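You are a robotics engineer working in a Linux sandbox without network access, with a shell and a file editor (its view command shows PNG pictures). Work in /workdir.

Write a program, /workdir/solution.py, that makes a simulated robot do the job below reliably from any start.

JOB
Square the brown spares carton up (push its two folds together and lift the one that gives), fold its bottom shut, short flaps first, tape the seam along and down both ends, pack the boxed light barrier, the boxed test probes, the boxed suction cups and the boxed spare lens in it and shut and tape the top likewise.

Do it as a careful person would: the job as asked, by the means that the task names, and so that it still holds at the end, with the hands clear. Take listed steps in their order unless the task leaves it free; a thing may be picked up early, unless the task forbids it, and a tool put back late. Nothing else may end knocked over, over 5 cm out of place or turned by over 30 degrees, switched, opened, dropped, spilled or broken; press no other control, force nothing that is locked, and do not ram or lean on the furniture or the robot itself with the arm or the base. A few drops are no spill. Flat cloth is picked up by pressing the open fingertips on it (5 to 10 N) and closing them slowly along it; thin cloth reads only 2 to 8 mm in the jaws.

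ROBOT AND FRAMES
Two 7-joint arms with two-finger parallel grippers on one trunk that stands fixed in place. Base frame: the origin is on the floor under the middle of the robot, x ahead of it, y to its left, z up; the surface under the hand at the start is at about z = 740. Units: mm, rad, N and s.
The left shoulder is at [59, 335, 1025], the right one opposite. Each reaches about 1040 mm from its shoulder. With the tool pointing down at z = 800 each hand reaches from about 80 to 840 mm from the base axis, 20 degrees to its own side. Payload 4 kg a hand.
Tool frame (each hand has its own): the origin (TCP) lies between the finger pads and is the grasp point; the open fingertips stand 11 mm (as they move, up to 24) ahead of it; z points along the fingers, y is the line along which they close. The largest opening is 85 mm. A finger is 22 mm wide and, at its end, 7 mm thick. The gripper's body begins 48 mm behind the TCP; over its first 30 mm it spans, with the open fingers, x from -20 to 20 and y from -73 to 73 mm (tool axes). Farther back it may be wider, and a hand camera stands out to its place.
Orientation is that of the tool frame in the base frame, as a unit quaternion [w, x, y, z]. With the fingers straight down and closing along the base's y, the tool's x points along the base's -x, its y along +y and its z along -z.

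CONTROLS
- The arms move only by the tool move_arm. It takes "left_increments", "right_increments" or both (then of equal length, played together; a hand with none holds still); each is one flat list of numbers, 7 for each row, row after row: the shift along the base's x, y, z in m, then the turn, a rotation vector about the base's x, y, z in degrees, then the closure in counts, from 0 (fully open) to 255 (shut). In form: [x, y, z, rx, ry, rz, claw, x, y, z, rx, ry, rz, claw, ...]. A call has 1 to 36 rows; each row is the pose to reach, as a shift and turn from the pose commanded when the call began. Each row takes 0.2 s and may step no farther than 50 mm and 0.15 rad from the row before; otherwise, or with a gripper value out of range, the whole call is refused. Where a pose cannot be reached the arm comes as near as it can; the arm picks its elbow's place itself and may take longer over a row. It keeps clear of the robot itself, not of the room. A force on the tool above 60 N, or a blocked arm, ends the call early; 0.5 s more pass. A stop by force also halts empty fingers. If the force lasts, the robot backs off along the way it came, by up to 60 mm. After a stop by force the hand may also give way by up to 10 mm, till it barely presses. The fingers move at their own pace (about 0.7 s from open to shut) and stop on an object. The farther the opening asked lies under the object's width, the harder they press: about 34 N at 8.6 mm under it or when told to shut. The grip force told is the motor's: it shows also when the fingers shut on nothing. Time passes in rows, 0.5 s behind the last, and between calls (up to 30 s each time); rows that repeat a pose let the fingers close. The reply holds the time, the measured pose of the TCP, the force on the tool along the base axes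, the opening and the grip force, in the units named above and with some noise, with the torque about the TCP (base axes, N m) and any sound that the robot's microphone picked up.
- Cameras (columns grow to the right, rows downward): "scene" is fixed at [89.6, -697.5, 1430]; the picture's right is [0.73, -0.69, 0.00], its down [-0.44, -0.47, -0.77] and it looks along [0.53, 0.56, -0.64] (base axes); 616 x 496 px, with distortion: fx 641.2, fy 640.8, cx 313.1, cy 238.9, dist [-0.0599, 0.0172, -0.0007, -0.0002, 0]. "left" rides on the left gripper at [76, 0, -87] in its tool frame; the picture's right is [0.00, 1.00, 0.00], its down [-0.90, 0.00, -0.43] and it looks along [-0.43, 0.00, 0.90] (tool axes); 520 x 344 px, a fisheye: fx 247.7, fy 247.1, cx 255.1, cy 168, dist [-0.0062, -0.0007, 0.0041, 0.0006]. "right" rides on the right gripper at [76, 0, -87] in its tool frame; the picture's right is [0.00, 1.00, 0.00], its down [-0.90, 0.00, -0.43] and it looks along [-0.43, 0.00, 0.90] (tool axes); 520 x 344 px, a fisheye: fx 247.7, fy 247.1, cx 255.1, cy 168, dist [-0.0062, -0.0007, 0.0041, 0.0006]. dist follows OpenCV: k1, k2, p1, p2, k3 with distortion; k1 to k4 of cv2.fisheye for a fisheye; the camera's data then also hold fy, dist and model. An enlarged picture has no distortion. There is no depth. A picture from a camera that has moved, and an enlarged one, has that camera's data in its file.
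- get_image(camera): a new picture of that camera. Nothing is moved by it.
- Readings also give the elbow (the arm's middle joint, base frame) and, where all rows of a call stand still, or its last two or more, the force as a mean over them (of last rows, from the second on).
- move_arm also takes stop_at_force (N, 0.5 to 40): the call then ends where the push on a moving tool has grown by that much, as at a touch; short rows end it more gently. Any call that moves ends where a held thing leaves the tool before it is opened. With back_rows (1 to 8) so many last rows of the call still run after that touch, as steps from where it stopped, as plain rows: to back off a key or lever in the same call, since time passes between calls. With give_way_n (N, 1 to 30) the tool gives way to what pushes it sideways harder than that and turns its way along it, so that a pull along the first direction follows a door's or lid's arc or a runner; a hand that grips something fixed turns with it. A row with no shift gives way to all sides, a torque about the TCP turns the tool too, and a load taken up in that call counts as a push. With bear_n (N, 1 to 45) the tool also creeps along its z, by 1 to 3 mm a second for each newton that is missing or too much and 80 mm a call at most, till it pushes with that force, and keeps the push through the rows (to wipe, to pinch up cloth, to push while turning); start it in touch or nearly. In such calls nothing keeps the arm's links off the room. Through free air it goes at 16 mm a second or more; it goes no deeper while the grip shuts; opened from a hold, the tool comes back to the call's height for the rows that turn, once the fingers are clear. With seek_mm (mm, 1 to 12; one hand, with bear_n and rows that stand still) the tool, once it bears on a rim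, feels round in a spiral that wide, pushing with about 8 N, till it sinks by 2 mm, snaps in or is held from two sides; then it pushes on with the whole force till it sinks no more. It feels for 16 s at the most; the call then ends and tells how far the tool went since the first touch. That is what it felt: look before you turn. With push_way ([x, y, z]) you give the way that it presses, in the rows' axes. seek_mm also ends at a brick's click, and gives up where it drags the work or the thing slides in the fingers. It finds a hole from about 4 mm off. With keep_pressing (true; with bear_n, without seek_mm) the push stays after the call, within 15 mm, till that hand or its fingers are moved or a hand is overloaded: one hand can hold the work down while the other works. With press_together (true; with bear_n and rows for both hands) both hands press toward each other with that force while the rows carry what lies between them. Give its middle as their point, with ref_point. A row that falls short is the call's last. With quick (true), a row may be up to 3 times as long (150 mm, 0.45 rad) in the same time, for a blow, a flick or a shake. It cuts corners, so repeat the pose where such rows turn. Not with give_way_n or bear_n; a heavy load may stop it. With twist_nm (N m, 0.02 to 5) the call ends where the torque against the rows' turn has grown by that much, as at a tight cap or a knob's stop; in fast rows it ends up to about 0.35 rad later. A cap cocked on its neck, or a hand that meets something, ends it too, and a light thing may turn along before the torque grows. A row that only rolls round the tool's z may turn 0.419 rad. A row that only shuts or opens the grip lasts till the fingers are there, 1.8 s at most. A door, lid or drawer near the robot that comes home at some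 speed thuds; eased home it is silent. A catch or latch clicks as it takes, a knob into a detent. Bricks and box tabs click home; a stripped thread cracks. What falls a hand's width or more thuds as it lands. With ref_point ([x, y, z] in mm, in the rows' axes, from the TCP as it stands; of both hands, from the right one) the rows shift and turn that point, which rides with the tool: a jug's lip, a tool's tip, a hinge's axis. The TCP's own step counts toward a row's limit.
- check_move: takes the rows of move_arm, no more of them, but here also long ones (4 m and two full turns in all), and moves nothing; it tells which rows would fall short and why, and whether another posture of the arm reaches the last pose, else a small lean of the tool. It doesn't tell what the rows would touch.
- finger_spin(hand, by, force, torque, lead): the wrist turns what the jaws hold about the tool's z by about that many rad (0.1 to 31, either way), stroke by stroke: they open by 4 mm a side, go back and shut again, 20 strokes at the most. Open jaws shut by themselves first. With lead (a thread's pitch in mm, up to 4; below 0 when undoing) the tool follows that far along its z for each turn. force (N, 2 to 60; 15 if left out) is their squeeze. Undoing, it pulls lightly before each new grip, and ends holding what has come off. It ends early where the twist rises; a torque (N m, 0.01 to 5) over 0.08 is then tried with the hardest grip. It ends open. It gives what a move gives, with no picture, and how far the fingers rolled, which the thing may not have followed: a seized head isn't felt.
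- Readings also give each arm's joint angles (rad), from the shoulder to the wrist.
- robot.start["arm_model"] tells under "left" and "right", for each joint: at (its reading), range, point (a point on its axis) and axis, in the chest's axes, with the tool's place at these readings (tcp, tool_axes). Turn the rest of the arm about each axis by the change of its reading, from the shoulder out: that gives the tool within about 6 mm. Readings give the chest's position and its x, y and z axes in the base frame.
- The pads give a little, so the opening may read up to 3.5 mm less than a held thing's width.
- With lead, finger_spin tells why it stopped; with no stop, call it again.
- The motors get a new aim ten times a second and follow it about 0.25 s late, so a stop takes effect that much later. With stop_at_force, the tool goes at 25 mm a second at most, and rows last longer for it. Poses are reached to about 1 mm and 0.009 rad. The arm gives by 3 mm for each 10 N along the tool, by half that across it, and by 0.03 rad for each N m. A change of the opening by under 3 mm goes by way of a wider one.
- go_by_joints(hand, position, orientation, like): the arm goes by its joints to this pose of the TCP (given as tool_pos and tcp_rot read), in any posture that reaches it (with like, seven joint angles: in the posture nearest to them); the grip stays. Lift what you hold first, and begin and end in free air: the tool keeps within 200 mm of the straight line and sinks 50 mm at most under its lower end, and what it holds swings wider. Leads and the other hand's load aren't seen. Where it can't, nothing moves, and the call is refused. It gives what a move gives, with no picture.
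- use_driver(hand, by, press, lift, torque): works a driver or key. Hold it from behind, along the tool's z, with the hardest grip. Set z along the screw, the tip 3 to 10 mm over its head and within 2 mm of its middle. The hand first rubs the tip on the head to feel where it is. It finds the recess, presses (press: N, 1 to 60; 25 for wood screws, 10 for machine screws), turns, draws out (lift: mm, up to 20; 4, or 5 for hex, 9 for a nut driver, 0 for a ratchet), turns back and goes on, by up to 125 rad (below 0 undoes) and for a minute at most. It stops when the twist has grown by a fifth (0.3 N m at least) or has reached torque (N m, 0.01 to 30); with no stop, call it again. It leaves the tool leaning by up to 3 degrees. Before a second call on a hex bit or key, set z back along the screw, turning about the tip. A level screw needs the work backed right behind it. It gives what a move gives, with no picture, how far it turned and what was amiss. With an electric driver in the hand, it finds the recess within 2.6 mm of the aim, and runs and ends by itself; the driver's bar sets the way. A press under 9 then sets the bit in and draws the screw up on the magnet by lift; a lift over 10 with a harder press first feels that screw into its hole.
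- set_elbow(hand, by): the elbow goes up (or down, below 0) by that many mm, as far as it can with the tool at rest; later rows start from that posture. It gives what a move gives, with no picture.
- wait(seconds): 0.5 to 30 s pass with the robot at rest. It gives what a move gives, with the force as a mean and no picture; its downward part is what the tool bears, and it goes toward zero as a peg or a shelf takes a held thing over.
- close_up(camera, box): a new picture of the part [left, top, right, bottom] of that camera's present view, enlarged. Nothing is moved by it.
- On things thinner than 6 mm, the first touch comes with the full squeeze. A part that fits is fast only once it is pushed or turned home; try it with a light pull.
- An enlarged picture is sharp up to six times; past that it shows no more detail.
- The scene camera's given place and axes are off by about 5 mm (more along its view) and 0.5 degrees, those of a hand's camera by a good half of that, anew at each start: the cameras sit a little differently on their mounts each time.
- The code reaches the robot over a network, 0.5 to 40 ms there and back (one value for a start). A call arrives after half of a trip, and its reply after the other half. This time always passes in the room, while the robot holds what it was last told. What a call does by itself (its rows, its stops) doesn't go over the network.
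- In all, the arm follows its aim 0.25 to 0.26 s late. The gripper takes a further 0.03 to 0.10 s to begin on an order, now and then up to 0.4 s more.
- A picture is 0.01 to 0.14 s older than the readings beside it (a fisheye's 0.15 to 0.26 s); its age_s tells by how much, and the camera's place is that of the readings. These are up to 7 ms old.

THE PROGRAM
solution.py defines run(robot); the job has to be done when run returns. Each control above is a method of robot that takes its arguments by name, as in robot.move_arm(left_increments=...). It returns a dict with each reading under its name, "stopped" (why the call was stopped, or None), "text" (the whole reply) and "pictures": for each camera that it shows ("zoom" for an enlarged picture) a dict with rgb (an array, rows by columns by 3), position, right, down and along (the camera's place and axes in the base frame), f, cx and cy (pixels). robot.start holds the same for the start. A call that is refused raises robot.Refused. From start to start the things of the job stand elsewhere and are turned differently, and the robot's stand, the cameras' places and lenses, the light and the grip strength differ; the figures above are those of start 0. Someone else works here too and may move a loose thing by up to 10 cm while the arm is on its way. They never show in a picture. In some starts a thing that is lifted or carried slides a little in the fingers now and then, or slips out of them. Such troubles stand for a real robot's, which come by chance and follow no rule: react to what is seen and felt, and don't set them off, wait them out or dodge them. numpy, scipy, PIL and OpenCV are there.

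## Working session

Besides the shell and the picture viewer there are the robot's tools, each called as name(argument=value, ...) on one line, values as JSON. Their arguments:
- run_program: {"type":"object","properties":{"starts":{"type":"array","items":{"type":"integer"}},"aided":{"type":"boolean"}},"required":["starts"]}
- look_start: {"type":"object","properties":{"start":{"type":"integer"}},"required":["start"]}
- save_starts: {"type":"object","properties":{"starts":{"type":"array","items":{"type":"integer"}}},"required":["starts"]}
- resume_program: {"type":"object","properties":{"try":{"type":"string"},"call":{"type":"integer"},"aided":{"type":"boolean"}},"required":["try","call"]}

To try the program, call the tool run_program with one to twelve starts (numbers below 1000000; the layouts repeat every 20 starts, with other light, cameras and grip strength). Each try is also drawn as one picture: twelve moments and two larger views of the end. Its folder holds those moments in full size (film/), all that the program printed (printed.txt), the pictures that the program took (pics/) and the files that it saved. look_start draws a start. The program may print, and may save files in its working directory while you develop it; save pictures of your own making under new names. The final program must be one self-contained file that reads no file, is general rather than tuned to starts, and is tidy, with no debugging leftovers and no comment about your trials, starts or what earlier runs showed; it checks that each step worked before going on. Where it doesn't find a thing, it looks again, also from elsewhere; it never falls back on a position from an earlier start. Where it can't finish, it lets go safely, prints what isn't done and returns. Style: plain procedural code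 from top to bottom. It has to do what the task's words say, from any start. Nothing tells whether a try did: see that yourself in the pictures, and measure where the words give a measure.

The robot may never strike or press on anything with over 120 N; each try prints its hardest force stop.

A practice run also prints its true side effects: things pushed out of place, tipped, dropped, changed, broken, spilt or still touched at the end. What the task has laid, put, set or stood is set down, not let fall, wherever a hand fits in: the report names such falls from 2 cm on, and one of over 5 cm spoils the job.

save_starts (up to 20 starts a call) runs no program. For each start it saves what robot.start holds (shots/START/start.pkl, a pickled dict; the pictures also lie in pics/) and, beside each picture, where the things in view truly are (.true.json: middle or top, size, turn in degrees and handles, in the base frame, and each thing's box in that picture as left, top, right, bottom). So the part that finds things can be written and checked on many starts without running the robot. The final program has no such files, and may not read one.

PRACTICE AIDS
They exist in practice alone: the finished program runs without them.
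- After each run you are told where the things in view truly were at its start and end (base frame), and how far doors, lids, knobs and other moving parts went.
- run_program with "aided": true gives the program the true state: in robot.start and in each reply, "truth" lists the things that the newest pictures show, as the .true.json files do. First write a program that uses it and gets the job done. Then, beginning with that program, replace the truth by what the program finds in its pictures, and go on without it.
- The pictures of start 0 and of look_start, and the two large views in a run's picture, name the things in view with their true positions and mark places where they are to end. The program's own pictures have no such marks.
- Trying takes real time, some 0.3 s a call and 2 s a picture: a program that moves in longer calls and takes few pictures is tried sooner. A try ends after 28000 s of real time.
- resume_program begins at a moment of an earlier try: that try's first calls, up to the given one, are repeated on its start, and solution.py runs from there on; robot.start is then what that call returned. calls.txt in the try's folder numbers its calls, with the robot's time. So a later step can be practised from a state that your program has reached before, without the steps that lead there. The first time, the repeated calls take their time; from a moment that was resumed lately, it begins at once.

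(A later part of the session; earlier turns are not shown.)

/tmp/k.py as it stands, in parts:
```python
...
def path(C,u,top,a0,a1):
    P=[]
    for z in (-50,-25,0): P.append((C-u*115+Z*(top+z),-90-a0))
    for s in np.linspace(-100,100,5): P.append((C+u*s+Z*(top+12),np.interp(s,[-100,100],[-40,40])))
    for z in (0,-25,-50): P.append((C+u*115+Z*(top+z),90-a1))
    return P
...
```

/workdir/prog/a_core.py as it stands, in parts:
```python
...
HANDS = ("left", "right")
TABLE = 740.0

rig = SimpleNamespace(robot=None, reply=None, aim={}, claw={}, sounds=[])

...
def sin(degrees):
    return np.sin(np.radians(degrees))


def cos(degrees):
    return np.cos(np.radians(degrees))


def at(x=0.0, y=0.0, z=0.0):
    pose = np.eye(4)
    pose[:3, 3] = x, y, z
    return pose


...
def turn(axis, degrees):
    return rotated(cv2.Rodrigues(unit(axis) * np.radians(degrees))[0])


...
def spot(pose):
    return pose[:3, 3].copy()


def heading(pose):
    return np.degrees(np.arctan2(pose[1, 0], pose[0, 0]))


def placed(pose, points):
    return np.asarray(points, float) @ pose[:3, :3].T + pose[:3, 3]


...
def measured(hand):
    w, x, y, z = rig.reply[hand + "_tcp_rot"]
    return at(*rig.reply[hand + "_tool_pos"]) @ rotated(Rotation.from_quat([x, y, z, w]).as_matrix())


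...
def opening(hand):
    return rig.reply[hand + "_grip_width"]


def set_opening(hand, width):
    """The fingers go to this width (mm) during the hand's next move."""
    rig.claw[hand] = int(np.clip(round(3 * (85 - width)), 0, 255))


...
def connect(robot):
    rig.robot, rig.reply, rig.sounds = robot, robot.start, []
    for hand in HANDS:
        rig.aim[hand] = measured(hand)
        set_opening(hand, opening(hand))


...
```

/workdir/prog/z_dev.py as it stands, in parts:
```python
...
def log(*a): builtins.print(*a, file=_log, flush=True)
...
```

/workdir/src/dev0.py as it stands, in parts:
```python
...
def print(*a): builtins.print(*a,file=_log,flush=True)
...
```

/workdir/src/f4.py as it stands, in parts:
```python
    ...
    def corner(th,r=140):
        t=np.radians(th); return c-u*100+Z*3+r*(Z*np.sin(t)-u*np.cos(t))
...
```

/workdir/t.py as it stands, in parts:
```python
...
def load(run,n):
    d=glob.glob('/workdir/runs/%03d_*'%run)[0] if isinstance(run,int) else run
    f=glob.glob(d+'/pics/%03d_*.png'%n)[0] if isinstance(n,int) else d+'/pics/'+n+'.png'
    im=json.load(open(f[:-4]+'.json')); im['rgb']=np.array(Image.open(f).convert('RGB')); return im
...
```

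View /workdir/v/a.png

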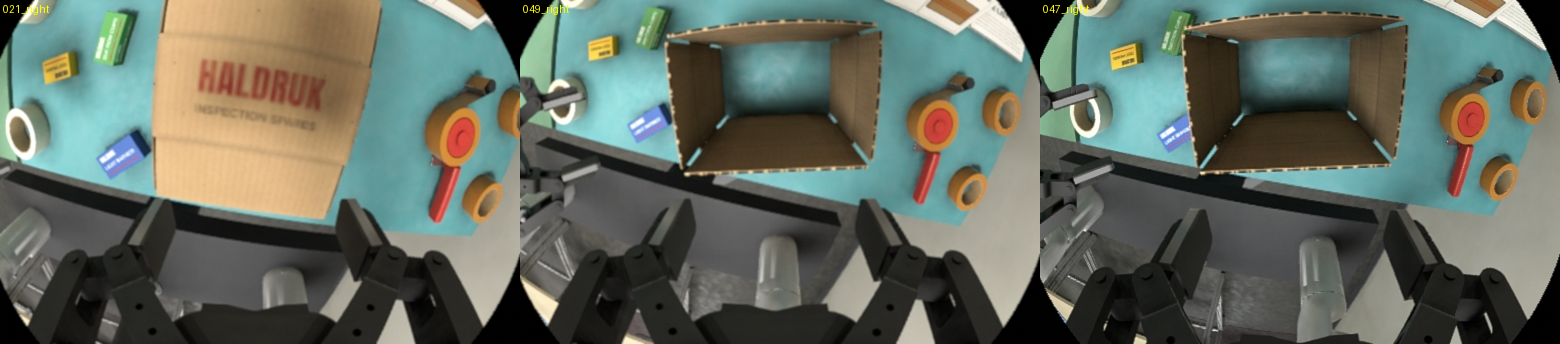

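```bash
cd /workdir && cat > prog/b_vision.py <<'E'


# ---------------------------------------------------------------- seeing

# A thing's frame lies on the table under its middle. Its shape is a list of convex parts.
MAP_CORNER, MAP_CELLS, CELL = np.array([100.0, -840.0]), (200, 340), 4.0


def block(length, width, height, x=0.0, y=0.0, bottom=0.0):
    return np.array([(x + a * length / 2, y + b * width / 2, z)
                     for a in (-1, 1) for b in (-1, 1) for z in (bottom, height)])


def colour_masks(rgb):
    """Tells the pixels apart by their colour, taking the teal table as the reference."""
    red, green, blue = np.log(cv2.GaussianBlur(np.float32(rgb), (0, 0), 0.6) + 4).transpose(2, 0, 1)
    red, blue, light = red - green, blue - green, green - 5.1
    teal = (red < -0.25) & (abs(blue) < 0.14) & (light > -1)
    if teal.sum() > 3000:
        red, blue, light = [layer - np.median(layer[teal]) for layer in (red, blue, light)]
        red -= 0.42
    grey = (abs(red) < 0.17) & (abs(blue) < 0.13)
    return {"table": (red < -0.22) & (abs(blue) < 0.15) & (light > -2),
            "brown": (red > 0.04) & (red > -0.3 * blue) & (red - blue > 0.25) & (light > -2.2),
            "red": (red > 0.55) & (blue > -0.4),
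            "orange": (red > 0.25) & (blue < -0.6),
            "blue": (blue > 0.18) & (light > -2),
            "yellow": (blue < -0.35) & (red > -0.14) & (red < -0.3 * blue),
            "green": (blue < -0.2) & (red < -0.14),
            "white": grey & (light > -0.55),
            "seen": ~(grey & (light < -0.55))}


def view_of(hand, picture):
    axes = np.array([picture["right"], picture["down"], picture["along"]])
    position = np.array(picture["position"]) + measured(hand)[:3, :3] @ rig.camera_error[hand]
    return SimpleNamespace(picture=picture, axes=axes, position=position, masks=colour_masks(picture["rgb"]))


def from_above(view, names, height, corner=MAP_CORNER, cells=MAP_CELLS, cell=CELL):
    """Colour masks of a fisheye's view as maps of a level plane: columns along x, rows along y."""
    xs, ys = np.meshgrid(*[corner[axis] + cell * np.arange(cells[axis]) for axis in (0, 1)])
    rays = (np.stack([xs, ys, np.full_like(xs, height)], -1) - view.position) @ view.axes.T
    radius = np.hypot(rays[..., 0], rays[..., 1]) + 1e-9
    angle = np.minimum(np.arctan2(radius, rays[..., 2]), 1.4)
    picture = view.picture
    scale = angle * np.polyval([*picture["dist"][::-1], 1], angle ** 2) / radius
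    columns = np.float32(picture["f"] * scale * rays[..., 0] + picture["cx"])
    rows = np.float32(picture["fy"] * scale * rays[..., 1] + picture["cy"])
    return [cv2.remap(np.float32(view.masks[name]), columns, rows, cv2.INTER_LINEAR) for name in names]


def filled(outlines, corner=MAP_CORNER, cells=MAP_CELLS, cell=CELL):
    """A map on which the convex hulls of some sets of points are filled."""
    canvas = np.zeros(cells[::-1], np.uint8)
    for points in outlines:
        hull = cv2.convexHull(np.int32(np.round((points[:, :2] - corner) / cell * 16)))
        cv2.fillConvexPoly(canvas, hull, 1, shift=4)
    return canvas


def grown(mask, cells):
    size = 2 * abs(int(cells)) + 1
    disc = cv2.getStructuringElement(cv2.MORPH_ELLIPSE, (size, size))
    return (cv2.dilate if cells > 0 else cv2.erode)(np.uint8(mask), disc)


def search(views, colour, parts, region):
    """The pose within a region of the map at which a thing's outline matches its colour best."""
    height = TABLE + max(part[:, 2].max() for part in parts)
    own, seen = np.sum([from_above(view, (colour, "seen"), height) for view in views], axis=0)
    evidence = own / np.maximum(seen, 0.5)
    reach = int(max(np.hypot(part[:, 0], part[:, 1]).max() for part in parts) / CELL) + 6
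    best, pose = -1.0, None
    for yaw in range(-180, 180, 10):
        inside = filled([placed(turn(Z, yaw), part) for part in parts], -reach * CELL, (2 * reach + 1,) * 2)
        around = grown(inside, 6) - grown(inside, 1)
        match = cv2.filter2D(evidence, -1, np.float32(inside / inside.sum() - around / around.sum())) * region
        row, column = np.unravel_index(match.argmax(), match.shape)
        if match[row, column] > best:
            best, pose = match[row, column], at(*(MAP_CORNER + CELL * np.array([column, row])), TABLE) @ turn(Z, yaw)
    return pose


def fit(view, colour, shape, guess, form=()):
    """Fits a thing's silhouette to a view, starting from a guess at its pose.

    shape gives the thing's parts; its arguments, if any, are fitted too, starting from form.
    The answer's quality, from 0 to 1, tells how well the silhouette's edge follows the colour's.
    """
    height = TABLE + max(part[:, 2].max() for part in shape(*form))

    def pose_at(values):
        return at(*values[:2]) @ guess @ turn(Z, values[2])

    def silhouette(values):
        rays = [placed(pose_at(values), part) - view.position for part in shape(*values[3:])]
        return [view.position + ray * (height - view.position[2]) / ray[:, 2:] for ray in rays]

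    values = np.array([0.0, 0.0, 0.0, *form])
    extent = np.vstack(silhouette(values))[:, :2]
    cell = max(np.ptp(extent, axis=0).max() / 300, 0.5)
    window = extent.min(0) - 60, tuple(np.int32((np.ptp(extent, axis=0) + 120) / cell)), cell
    own, table, seen = from_above(view, (colour, "table", "seen"), height, *window)
    weight = own - table - 0.25 * (seen - own - table)
    for spread in (10, 2):
        values = minimize(lambda values: -cv2.sumElems(weight * filled(silhouette(values), *window))[0], values,
                          method="Nelder-Mead",
                          options={"initial_simplex": np.r_[[values], values + spread * np.eye(len(values))],
                                   "xatol": 0.15, "fatol": np.inf}).x
    inside = filled(silhouette(values), *window)
    near, far = 1.5 / cell, 7.5 / cell
    inner, outer = grown(inside, -near) - grown(inside, -far), grown(inside, far) - grown(inside, near)
    quality = (own * inner).sum() / max((seen * inner).sum(), 0.6 * inner.sum(), 1) - (own * outer).sum() / max(outer.sum(), 1)
    return SimpleNamespace(pose=pose_at(values), form=values[3:], quality=quality)


def flat_carton():
    return [block(243, 343, 8)]


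def lying_carton(angle):
    """The carton on a long wall, its short walls at an angle to the table."""
    return [np.r_[block(243, 206, 0, y=70 * cos(angle)),
                  block(243, 206, 0, y=-70 * cos(angle)) + (6 + 140 * abs(sin(angle))) * Z]]


def standing_carton(height):
    def shape(angle):
        return [np.vstack([block(0, 206, height, side * 73 * sin(angle), side * 70 * cos(angle)) for side in (1, -1)])]
    return shape


def tape_gun():
    """The gun's red parts: the hub of its roll, and its handle."""
    hub = np.array([(35.5 + 36 * cos(angle), 8.5 + 36 * sin(angle), 55) for angle in range(0, 360, 15)])
    return [hub, block(126, 22, 42, -89, -17, 16)]
E
sed -i 's/^rig = SimpleNamespace(robot=None, reply=None, aim={}, claw={}, sounds=\[\])/rig = SimpleNamespace(robot=None, reply=None, aim={}, claw={}, camera_error={}, sounds=[])/; s/^        rig.aim\[hand\] = measured(hand)\n        set_opening//' prog/a_core.py
python3 - <<'E'
p='/workdir/prog/a_core.py'; s=open(p).read()
s=s.replace("""        rig.aim[hand] = measured(hand)
        set_opening(hand, opening(hand))""","""        rig.aim[hand], rig.camera_error[hand] = measured(hand), np.zeros(3)
        set_opening(hand, opening(hand))""")
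open(p,'w').write(s)
E
cat > u.py <<'E'
# offline helpers on top of prog/
import os,json,glob,pickle,time
from PIL import Image
for f in ('a_core','b_vision'): exec(open(f'/workdir/prog/{f}.py').read())
np.set_printoptions(precision=1,suppress=True,linewidth=200)
def loadpic(f):
    im=json.load(open(f[:-4]+'.json')); im['rgb']=np.array(Image.open(f).convert('RGB')); return im
def mkview(im,err=(0,0,0)):
    ax=np.array([im['right'],im['down'],im['along']])
    return SimpleNamespace(picture=im,axes=ax,position=np.array(im['position'])+err,masks=colour_masks(im['rgb']))
def proj(view,P):
    r=(np.asarray(P,float)-view.position)@view.axes.T; rad=np.hypot(r[:,0],r[:,1])+1e-9; a=np.arctan2(rad,r[:,2]); p=view.picture
    s=a*np.polyval([*p['dist'][::-1],1],a*a)/rad
    return np.c_[p['f']*s*r[:,0]+p['cx'],p['fy']*s*r[:,1]+p['cy']]
def draw(img,view,parts,pose,sc=1,col=(255,0,255)):
    for part in parts:
        P=placed(pose,part); h=P[:,2].max(); r=P-view.position; Q=view.position+r*(h-view.position[2])/r[:,2:]
        H=Q[cv2.convexHull(np.float32(Q[:,:2]),returnPoints=False).ravel()]
        D=np.vstack([np.linspace(a,b,12) for a,b in zip(H,np.roll(H,-1,0))])
        cv2.polylines(img,[np.int32(((proj(view,D)+.5)*sc-.5)*16)],True,col,1,cv2.LINE_AA,4)
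def big(view,sc): return cv2.resize(view.picture['rgb'],None,fx=sc,fy=sc,interpolation=cv2.INTER_CUBIC)
def maskpic(view):
    o=np.zeros_like(view.picture['rgb']); o[view.masks['seen']]=90
    for n,c in dict(table=(0,120,130),white=(255,255,255),brown=(150,100,50),red=(255,0,0),orange=(255,150,0),blue=(0,0,255),yellow=(255,255,0),green=(0,220,0)).items(): o[view.masks[n]]=c
    return o
def save(ims,cols=3,name='a'):
    h=max(i.shape[0] for i in ims); w=max(i.shape[1] for i in ims); W=np.zeros((h*((len(ims)+cols-1)//cols),w*cols,3),np.uint8)
    for k,i in enumerate(ims): W[k//cols*h:k//cols*h+i.shape[0],k%cols*w:k%cols*w+i.shape[1]]=i
    Image.fromarray(W).save(f'/workdir/v/{name}.png')
if os.path.exists('/workdir/v/a.png'): os.remove('/workdir/v/a.png')
E
cat > /tmp/v1.py <<'E'
exec(open('/workdir/u.py').read())
B={'light barrier':('blue',(90,46,32)),'test probes':('yellow',(70,42,26)),'suction cups':('green',(80,40,34)),'spare lens':('white',(66,48,40))}
ims=[]
for s in range(20):
    T={}
    for f in glob.glob(f'shots/{s}/pics/*.true.json'):
        for t in json.load(open(f))['things']: T[t['name']]=t
    V=[mkview(loadpic(f'shots/{s}/pics/000_{h}.png')) for h in HANDS]
    free=np.max([from_above(v,['table'],TABLE)[0] for v in V],0)>.5
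    free=grown(grown(free,-2),2); n,lab,st,_=cv2.connectedComponentsWithStats(free)
    r,c=np.nonzero(lab==1+st[1:,4].argmax()); region=filled([MAP_CORNER+CELL*np.c_[c,r]])
    o='%2d'%s; t0=time.time()
    for n,(col,sz) in B.items():
        g=search(V,col,[block(*sz)],region); F=fit(V[0],col,lambda:[block(*sz)],g); t=T['boxed '+n]
        o+=' | %s %4.0f%4.0f%4.0f q%.2f'%(col[0],*(spot(F.pose)[:2]-t['centre'][:2]),(heading(F.pose)-t['yaw']-(90 if col=='white' else 0)+90)%180-90,F.quality)
    g=search(V,'red',tape_gun(),region); F=fit(V[1],'red',tape_gun,g); o+=' | gun %.0f %.0f %.1f q%.2f'%(*spot(F.pose)[:2],heading(F.pose),F.quality)
    g=search(V,'brown',flat_carton(),region); F=fit(V[1],'brown',flat_carton,g); o+=' | flat %.0f %.0f %.1f q%.2f'%(*spot(F.pose)[:2],heading(F.pose),F.quality)
    print(o,'%.1fs'%(time.time()-t0))
    if s in (1,6,13): ims+=[V[0].picture['rgb'],maskpic(V[0]),maskpic(V[1])]
save(ims)
E
python3 /tmp/v1.py
```

```text
 0 | b   -2   0  -0 q0.96 | y  483 273 -20 q0.65 | g   -2   1   0 q0.95 | w  194-285 -42 q0.00 | gun 538 -512 10.7 q0.86 | flat 541 -214 -17.5 q0.61 0.7s
 1 | b   -2   3  -0 q0.95 | y   -3   3   0 q0.98 | g   -1   2  -0 q0.89 | w   -2   2   0 q0.99 | gun 488 -563 10.9 q0.89 | flat 423 -272 -163.6 q0.62 0.6s
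 2 | b    3   2   0 q0.95 | y    4   1   0 q0.97 | g    1   2   1 q0.93 | w    2  -0   1 q0.97 | gun 491 -513 10.5 q0.87 | flat 530 -252 -178.7 q0.58 0.6s
 3 | b   -2  -2  -0 q0.95 | y    0  -3   0 q0.98 | g   -0  -3   1 q0.94 | w   -0  -1   0 q0.99 | gun 386 -505 -3.4 q0.52 | flat 327 -260 177.1 q0.59 0.6s
 4 | b   -1   1   0 q1.00 | y    1   0  -1 q1.00 | g   -0   1  -0 q0.89 | w    1  -0  -0 q0.99 | gun 440 -562 11.0 q0.80 | flat 467 -247 -169.2 q0.32 0.6s
 5 | b    2 -23  -5 q0.00 | y    0  -1   0 q0.99 | g    1  -1  -0 q0.86 | w    1  -2  -0 q0.98 | gun 390 -513 10.9 q0.87 | flat 342 -234 -169.0 q0.59 0.6s
 6 | b    2  -0  -0 q0.95 | y    3  -1   0 q0.99 | g    3  -0   0 q0.93 | w    1  -0   1 q0.98 | gun 387 -515 10.9 q0.92 | flat 450 -188 -89.4 q0.72 0.6s
 7 | b    1   1   0 q0.83 | y   -0  -0  -0 q0.99 | g  117 389 -51 q0.20 | w   -1   2  -0 q0.96 | gun 491 -566 11.2 q0.93 | flat 459 -291 177.3 q0.57 0.6s
 8 | b   -8  -2   0 q0.99 | y   -6  -1   0 q1.00 | g  -10  -3   0 q0.20 | w   -7  -1   0 q0.99 | gun 445 -509 11.6 q0.83 | flat 468 -203 178.4 q0.35 0.7s
 9 | b   -5   0   0 q0.93 | y  291 183  34 q0.69 | g   -5   1  -0 q0.82 | w   -4   1  -0 q1.00 | gun 442 -618 10.7 q0.91 | flat 459 -315 -63.2 q0.66 0.6s
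10 | b    3  -3  -1 q0.91 | y    4  -3   0 q0.91 | g    5  -2  -0 q0.97 | w    3  -1  -1 q0.99 | gun 435 -512 10.9 q0.91 | flat 457 -224 -170.3 q0.86 0.6s
11 | b   -5   1  -0 q0.97 | y   -6   1  -0 q0.99 | g   -7   2   1 q0.91 | w   -6   1   0 q0.99 | gun 437 -512 11.2 q0.90 | flat 406 -253 -174.3 q0.66 0.7s
12 | b    3  -4  -0 q0.93 | y   -3  -4  -1 q0.90 | g   -3  -7  -1 q0.77 | w   -0  -6   0 q0.94 | gun 536 -569 10.7 q0.87 | flat 462 -295 -168.6 q0.66 0.6s
13 | b    0   0  -0 q0.94 | y    0   1  -0 q0.94 | g   -0   1  -0 q0.88 | w   -1   1   0 q0.99 | gun 491 -415 10.9 q0.92 | flat 427 -107 -8.3 q0.70 0.6s
14 | b   -1  -2  -1 q0.00 | y    0   3  -1 q1.00 | g    0   3   0 q0.97 | w    0   3  -0 q0.99 | gun 388 -413 9.6 q0.81 | flat 379 -86 -14.0 q0.71 0.7s
15 | b   -0   1  -2 q0.97 | y    1   0  -0 q0.97 | g   -0  -0  -0 q0.87 | w  109-828  68 q0.00 | gun 389 -569 11.3 q0.91 | flat 450 -274 -15.4 q0.78 0.6s
16 | b   -4  -0  -0 q0.98 | y   -4  -3   0 q0.98 | g   -7  -1   0 q0.85 | w   -2  -2   0 q0.98 | gun 441 -514 10.7 q0.91 | flat 371 -144 -12.0 q0.83 0.6s
17 | b  -12 -27   8 q0.00 | y   -4  -0   0 q0.98 | g  125 483  10 q0.16 | w   -4  -1   0 q1.00 | gun 388 -515 10.9 q0.92 | flat 342 -170 -53.0 q0.73 0.6s
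18 | b    0   1   1 q0.97 | y    3  -2   1 q0.94 | g   -2   2   0 q0.91 | w    2   1   1 q0.98 | gun 440 -613 11.4 q0.95 | flat 436 -326 -163.3 q0.75 0.6s
19 | b   -4  -0  -1 q0.94 | y   -4   1  -0 q0.95 | g   -5  -0  -0 q0.95 | w   -5  -1   0 q0.97 | gun 536 -476 10.7 q0.93 | flat 525 -86 -123.5 q0.87 0.6s
```

View /workdir/v/a.png

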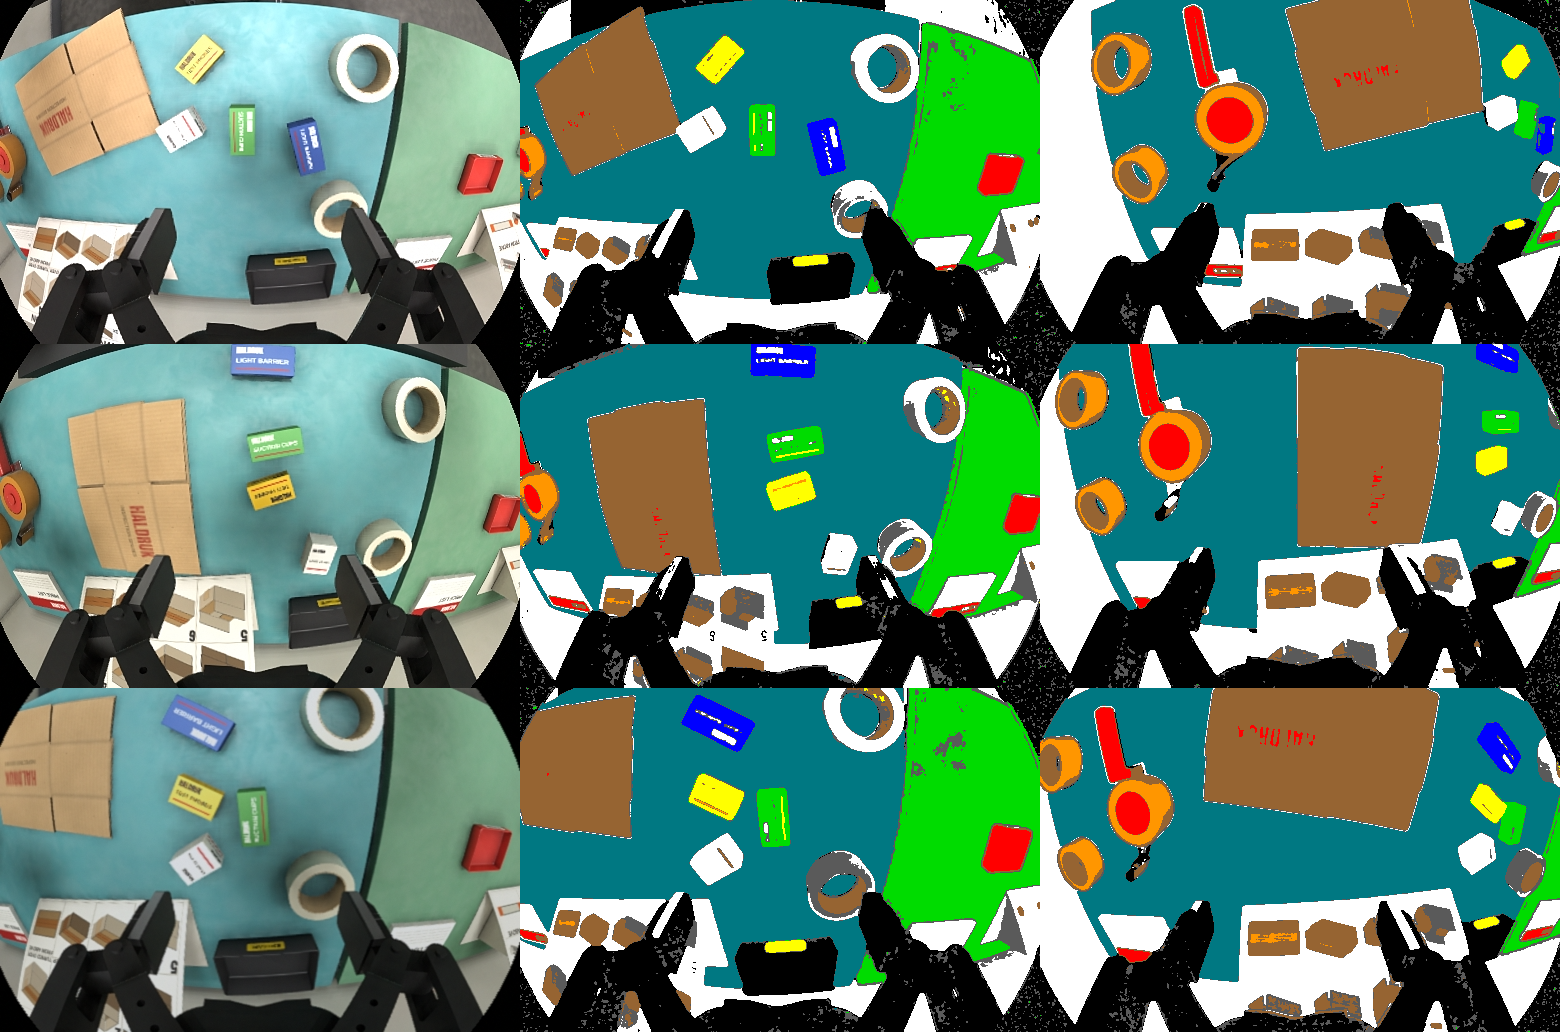

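```bash
cd /workdir && python3 - <<'E'
p='/workdir/prog/b_vision.py'; s=open(p).read()
old=s[s.index('    grey = (abs(red)'):s.index('def view_of')]
new='''    grey = (abs(red) < 0.17) & (abs(blue) < 0.13)
    dark = (grey & (light < -0.55)) | (light < -2.3)
    dark[FINGER_ROW:] |= grown(grown(dark[FINGER_ROW:], -2), 11) > 0
    masks = {"table": (red < -0.22) & (abs(blue) < 0.15),
             "brown": (red > 0.04) & (red > -0.3 * blue) & (red - blue > 0.25),
             "red": (red > 0.55) & (blue > -0.4),
             "orange": (red > 0.25) & (blue < -0.6),
             "blue": blue > 0.18,
             "yellow": (blue < -0.35) & (red > -0.14) & (red < -0.3 * blue),
             "green": (blue < -0.2) & (red < -0.14),
             "white": grey,
             "seen": True}
    return {name: mask & ~dark for name, mask in masks.items()}


'''
s=s.replace(old,new)
s=s.replace("(200, 340), 4.0\n","(200, 340), 4.0\nFINGER_ROW = 185\n")
s=s.replace('''    own, seen = np.sum([from_above(view, (colour, "seen"), height) for view in views], axis=0)
    evidence = own / np.maximum(seen, 0.5)
''','''    own, table, seen = np.sum([from_above(view, (colour, "table", "seen"), height) for view in views], axis=0)
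    own, table = own / np.maximum(seen, 0.5), table / np.maximum(seen, 0.5)
''')
s=s.replace('''        match = cv2.filter2D(evidence, -1, np.float32(inside / inside.sum() - around / around.sum())) * region
''','''        match = (cv2.filter2D(own, -1, np.float32(inside / inside.sum() - around / around.sum()))
                 * cv2.filter2D(table, -1, np.float32(around / around.sum())) * region)
''')
open(p,'w').write(s)
E
cat > /tmp/v2.py <<'E'
exec(open('/workdir/u.py').read())
B={'light barrier':('blue',(90,46,32)),'test probes':('yellow',(70,42,26)),'suction cups':('green',(80,40,34)),'spare lens':('white',(66,48,40))}
ims=[];R=[];G=[];bad=[]
def gun2(r,x0,x1,y,w):
    hub = np.array([(35.5 + r * cos(angle), 8.5 + r * sin(angle), 55) for angle in range(0, 360, 15)])
    return [hub, block(x1-x0, w, 42, (x0+x1)/2, y, 16)]
for s in range(20):
    T={}
    for f in glob.glob(f'shots/{s}/pics/*.true.json'):
        for t in json.load(open(f))['things']: T[t['name']]=t
    V=[mkview(loadpic(f'shots/{s}/pics/000_{h}.png')) for h in HANDS]
    free=np.max([from_above(v,['table'],TABLE)[0] for v in V],0)>.5
    free=grown(grown(free,-2),2); n,lab,st,_=cv2.connectedComponentsWithStats(free)
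    r,c=np.nonzero(lab==1+st[1:,4].argmax()); region=filled([MAP_CORNER+CELL*np.c_[c,r]])
    for n,(col,sz) in B.items():
        g=search(V,col,[block(*sz)],region); t=T['boxed '+n]
        if np.linalg.norm(spot(g)[:2]-t['centre'][:2])>25: bad.append((s,col,t['centre'][:2]))
    g=search(V,'red',tape_gun(),region); F=fit(V[1],'red',tape_gun,g)
    if F.quality>.85:
        if len(ims)<2: i=big(V[1],3); draw(i,V[1],tape_gun(),F.pose,3,(255,255,255)); c=np.int32(proj(V[1],[spot(F.pose)])[0]*3); ims.append(i[max(c[1]-300,0):c[1]+300,max(c[0]-200,0):c[0]+200])
        g0=at(*spot(F.pose))@turn(Z,10)
        F=fit(V[1],'red',gun2,g0,(36,-152,-26,-17,22)); G.append([*F.form,heading(F.pose)])
    g=search(V,'brown',flat_carton(),region); F=fit(V[1],'brown',lambda a,b:[block(a,b,8)],g,(245,347)); R.append([*F.form,F.quality*100])
    if s in (6,9): i=big(V[1],2); draw(i,V[1],[block(*F.form,8)],F.pose,2); ims.append(i[:520,450:1000])
print(bad); print(np.array(R).T); print(np.array(G))
save(ims,4)
E
python3 /tmp/v2.py
```

```text
[(7, 'blue', [362.0, 82.0]), (14, 'blue', [277.0, 192.0]), (15, 'white', [267.0, -12.0]), (17, 'blue', [304.0, 77.0]), (17, 'green', [228.0, -34.0])]
[[241.1 263.3 241.4 251.5 237.9 261.8 242.3 257.7 237.6 242.2 245.  242.5 242.  259.5 253.8 240.9 249.3 240.2 258.8 249. ]
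 [335.8 334.5 335.9 334.9 331.  335.  338.  334.7 330.5 336.1 342.7 337.7 336.5 337.4 337.8 339.4 340.5 330.6 337.4 347.9]
 [ 85.8  82.6  81.8  66.6  80.3  84.8  85.5  89.5  84.9  84.3  84.4  82.3  83.6  89.9  82.7  89.5  90.   84.4  82.3  85.4]]
[[  34.7 -150.4  -24.3  -17.3   21.    10.8]
 [  35.6 -151.8  -23.5  -17.9   18.3   10.6]
 [  35.2 -151.2  -23.6  -16.5   21.5   10.8]
 [  35.2 -151.7  -24.5  -16.6   20.    11.4]
 [  35.7 -150.3  -25.   -17.4   20.8   10.9]
 [  35.4 -152.3  -23.7  -16.6   19.6   11.2]
 [  35.7 -154.6  -24.9  -16.5   20.    11.4]
 [  35.3 -153.1  -23.4  -16.2   20.5   11.9]
 [  35.4 -152.4  -23.7  -17.3   21.9   10.6]
 [  35.4 -152.3  -26.   -17.8   21.    10.5]]
```

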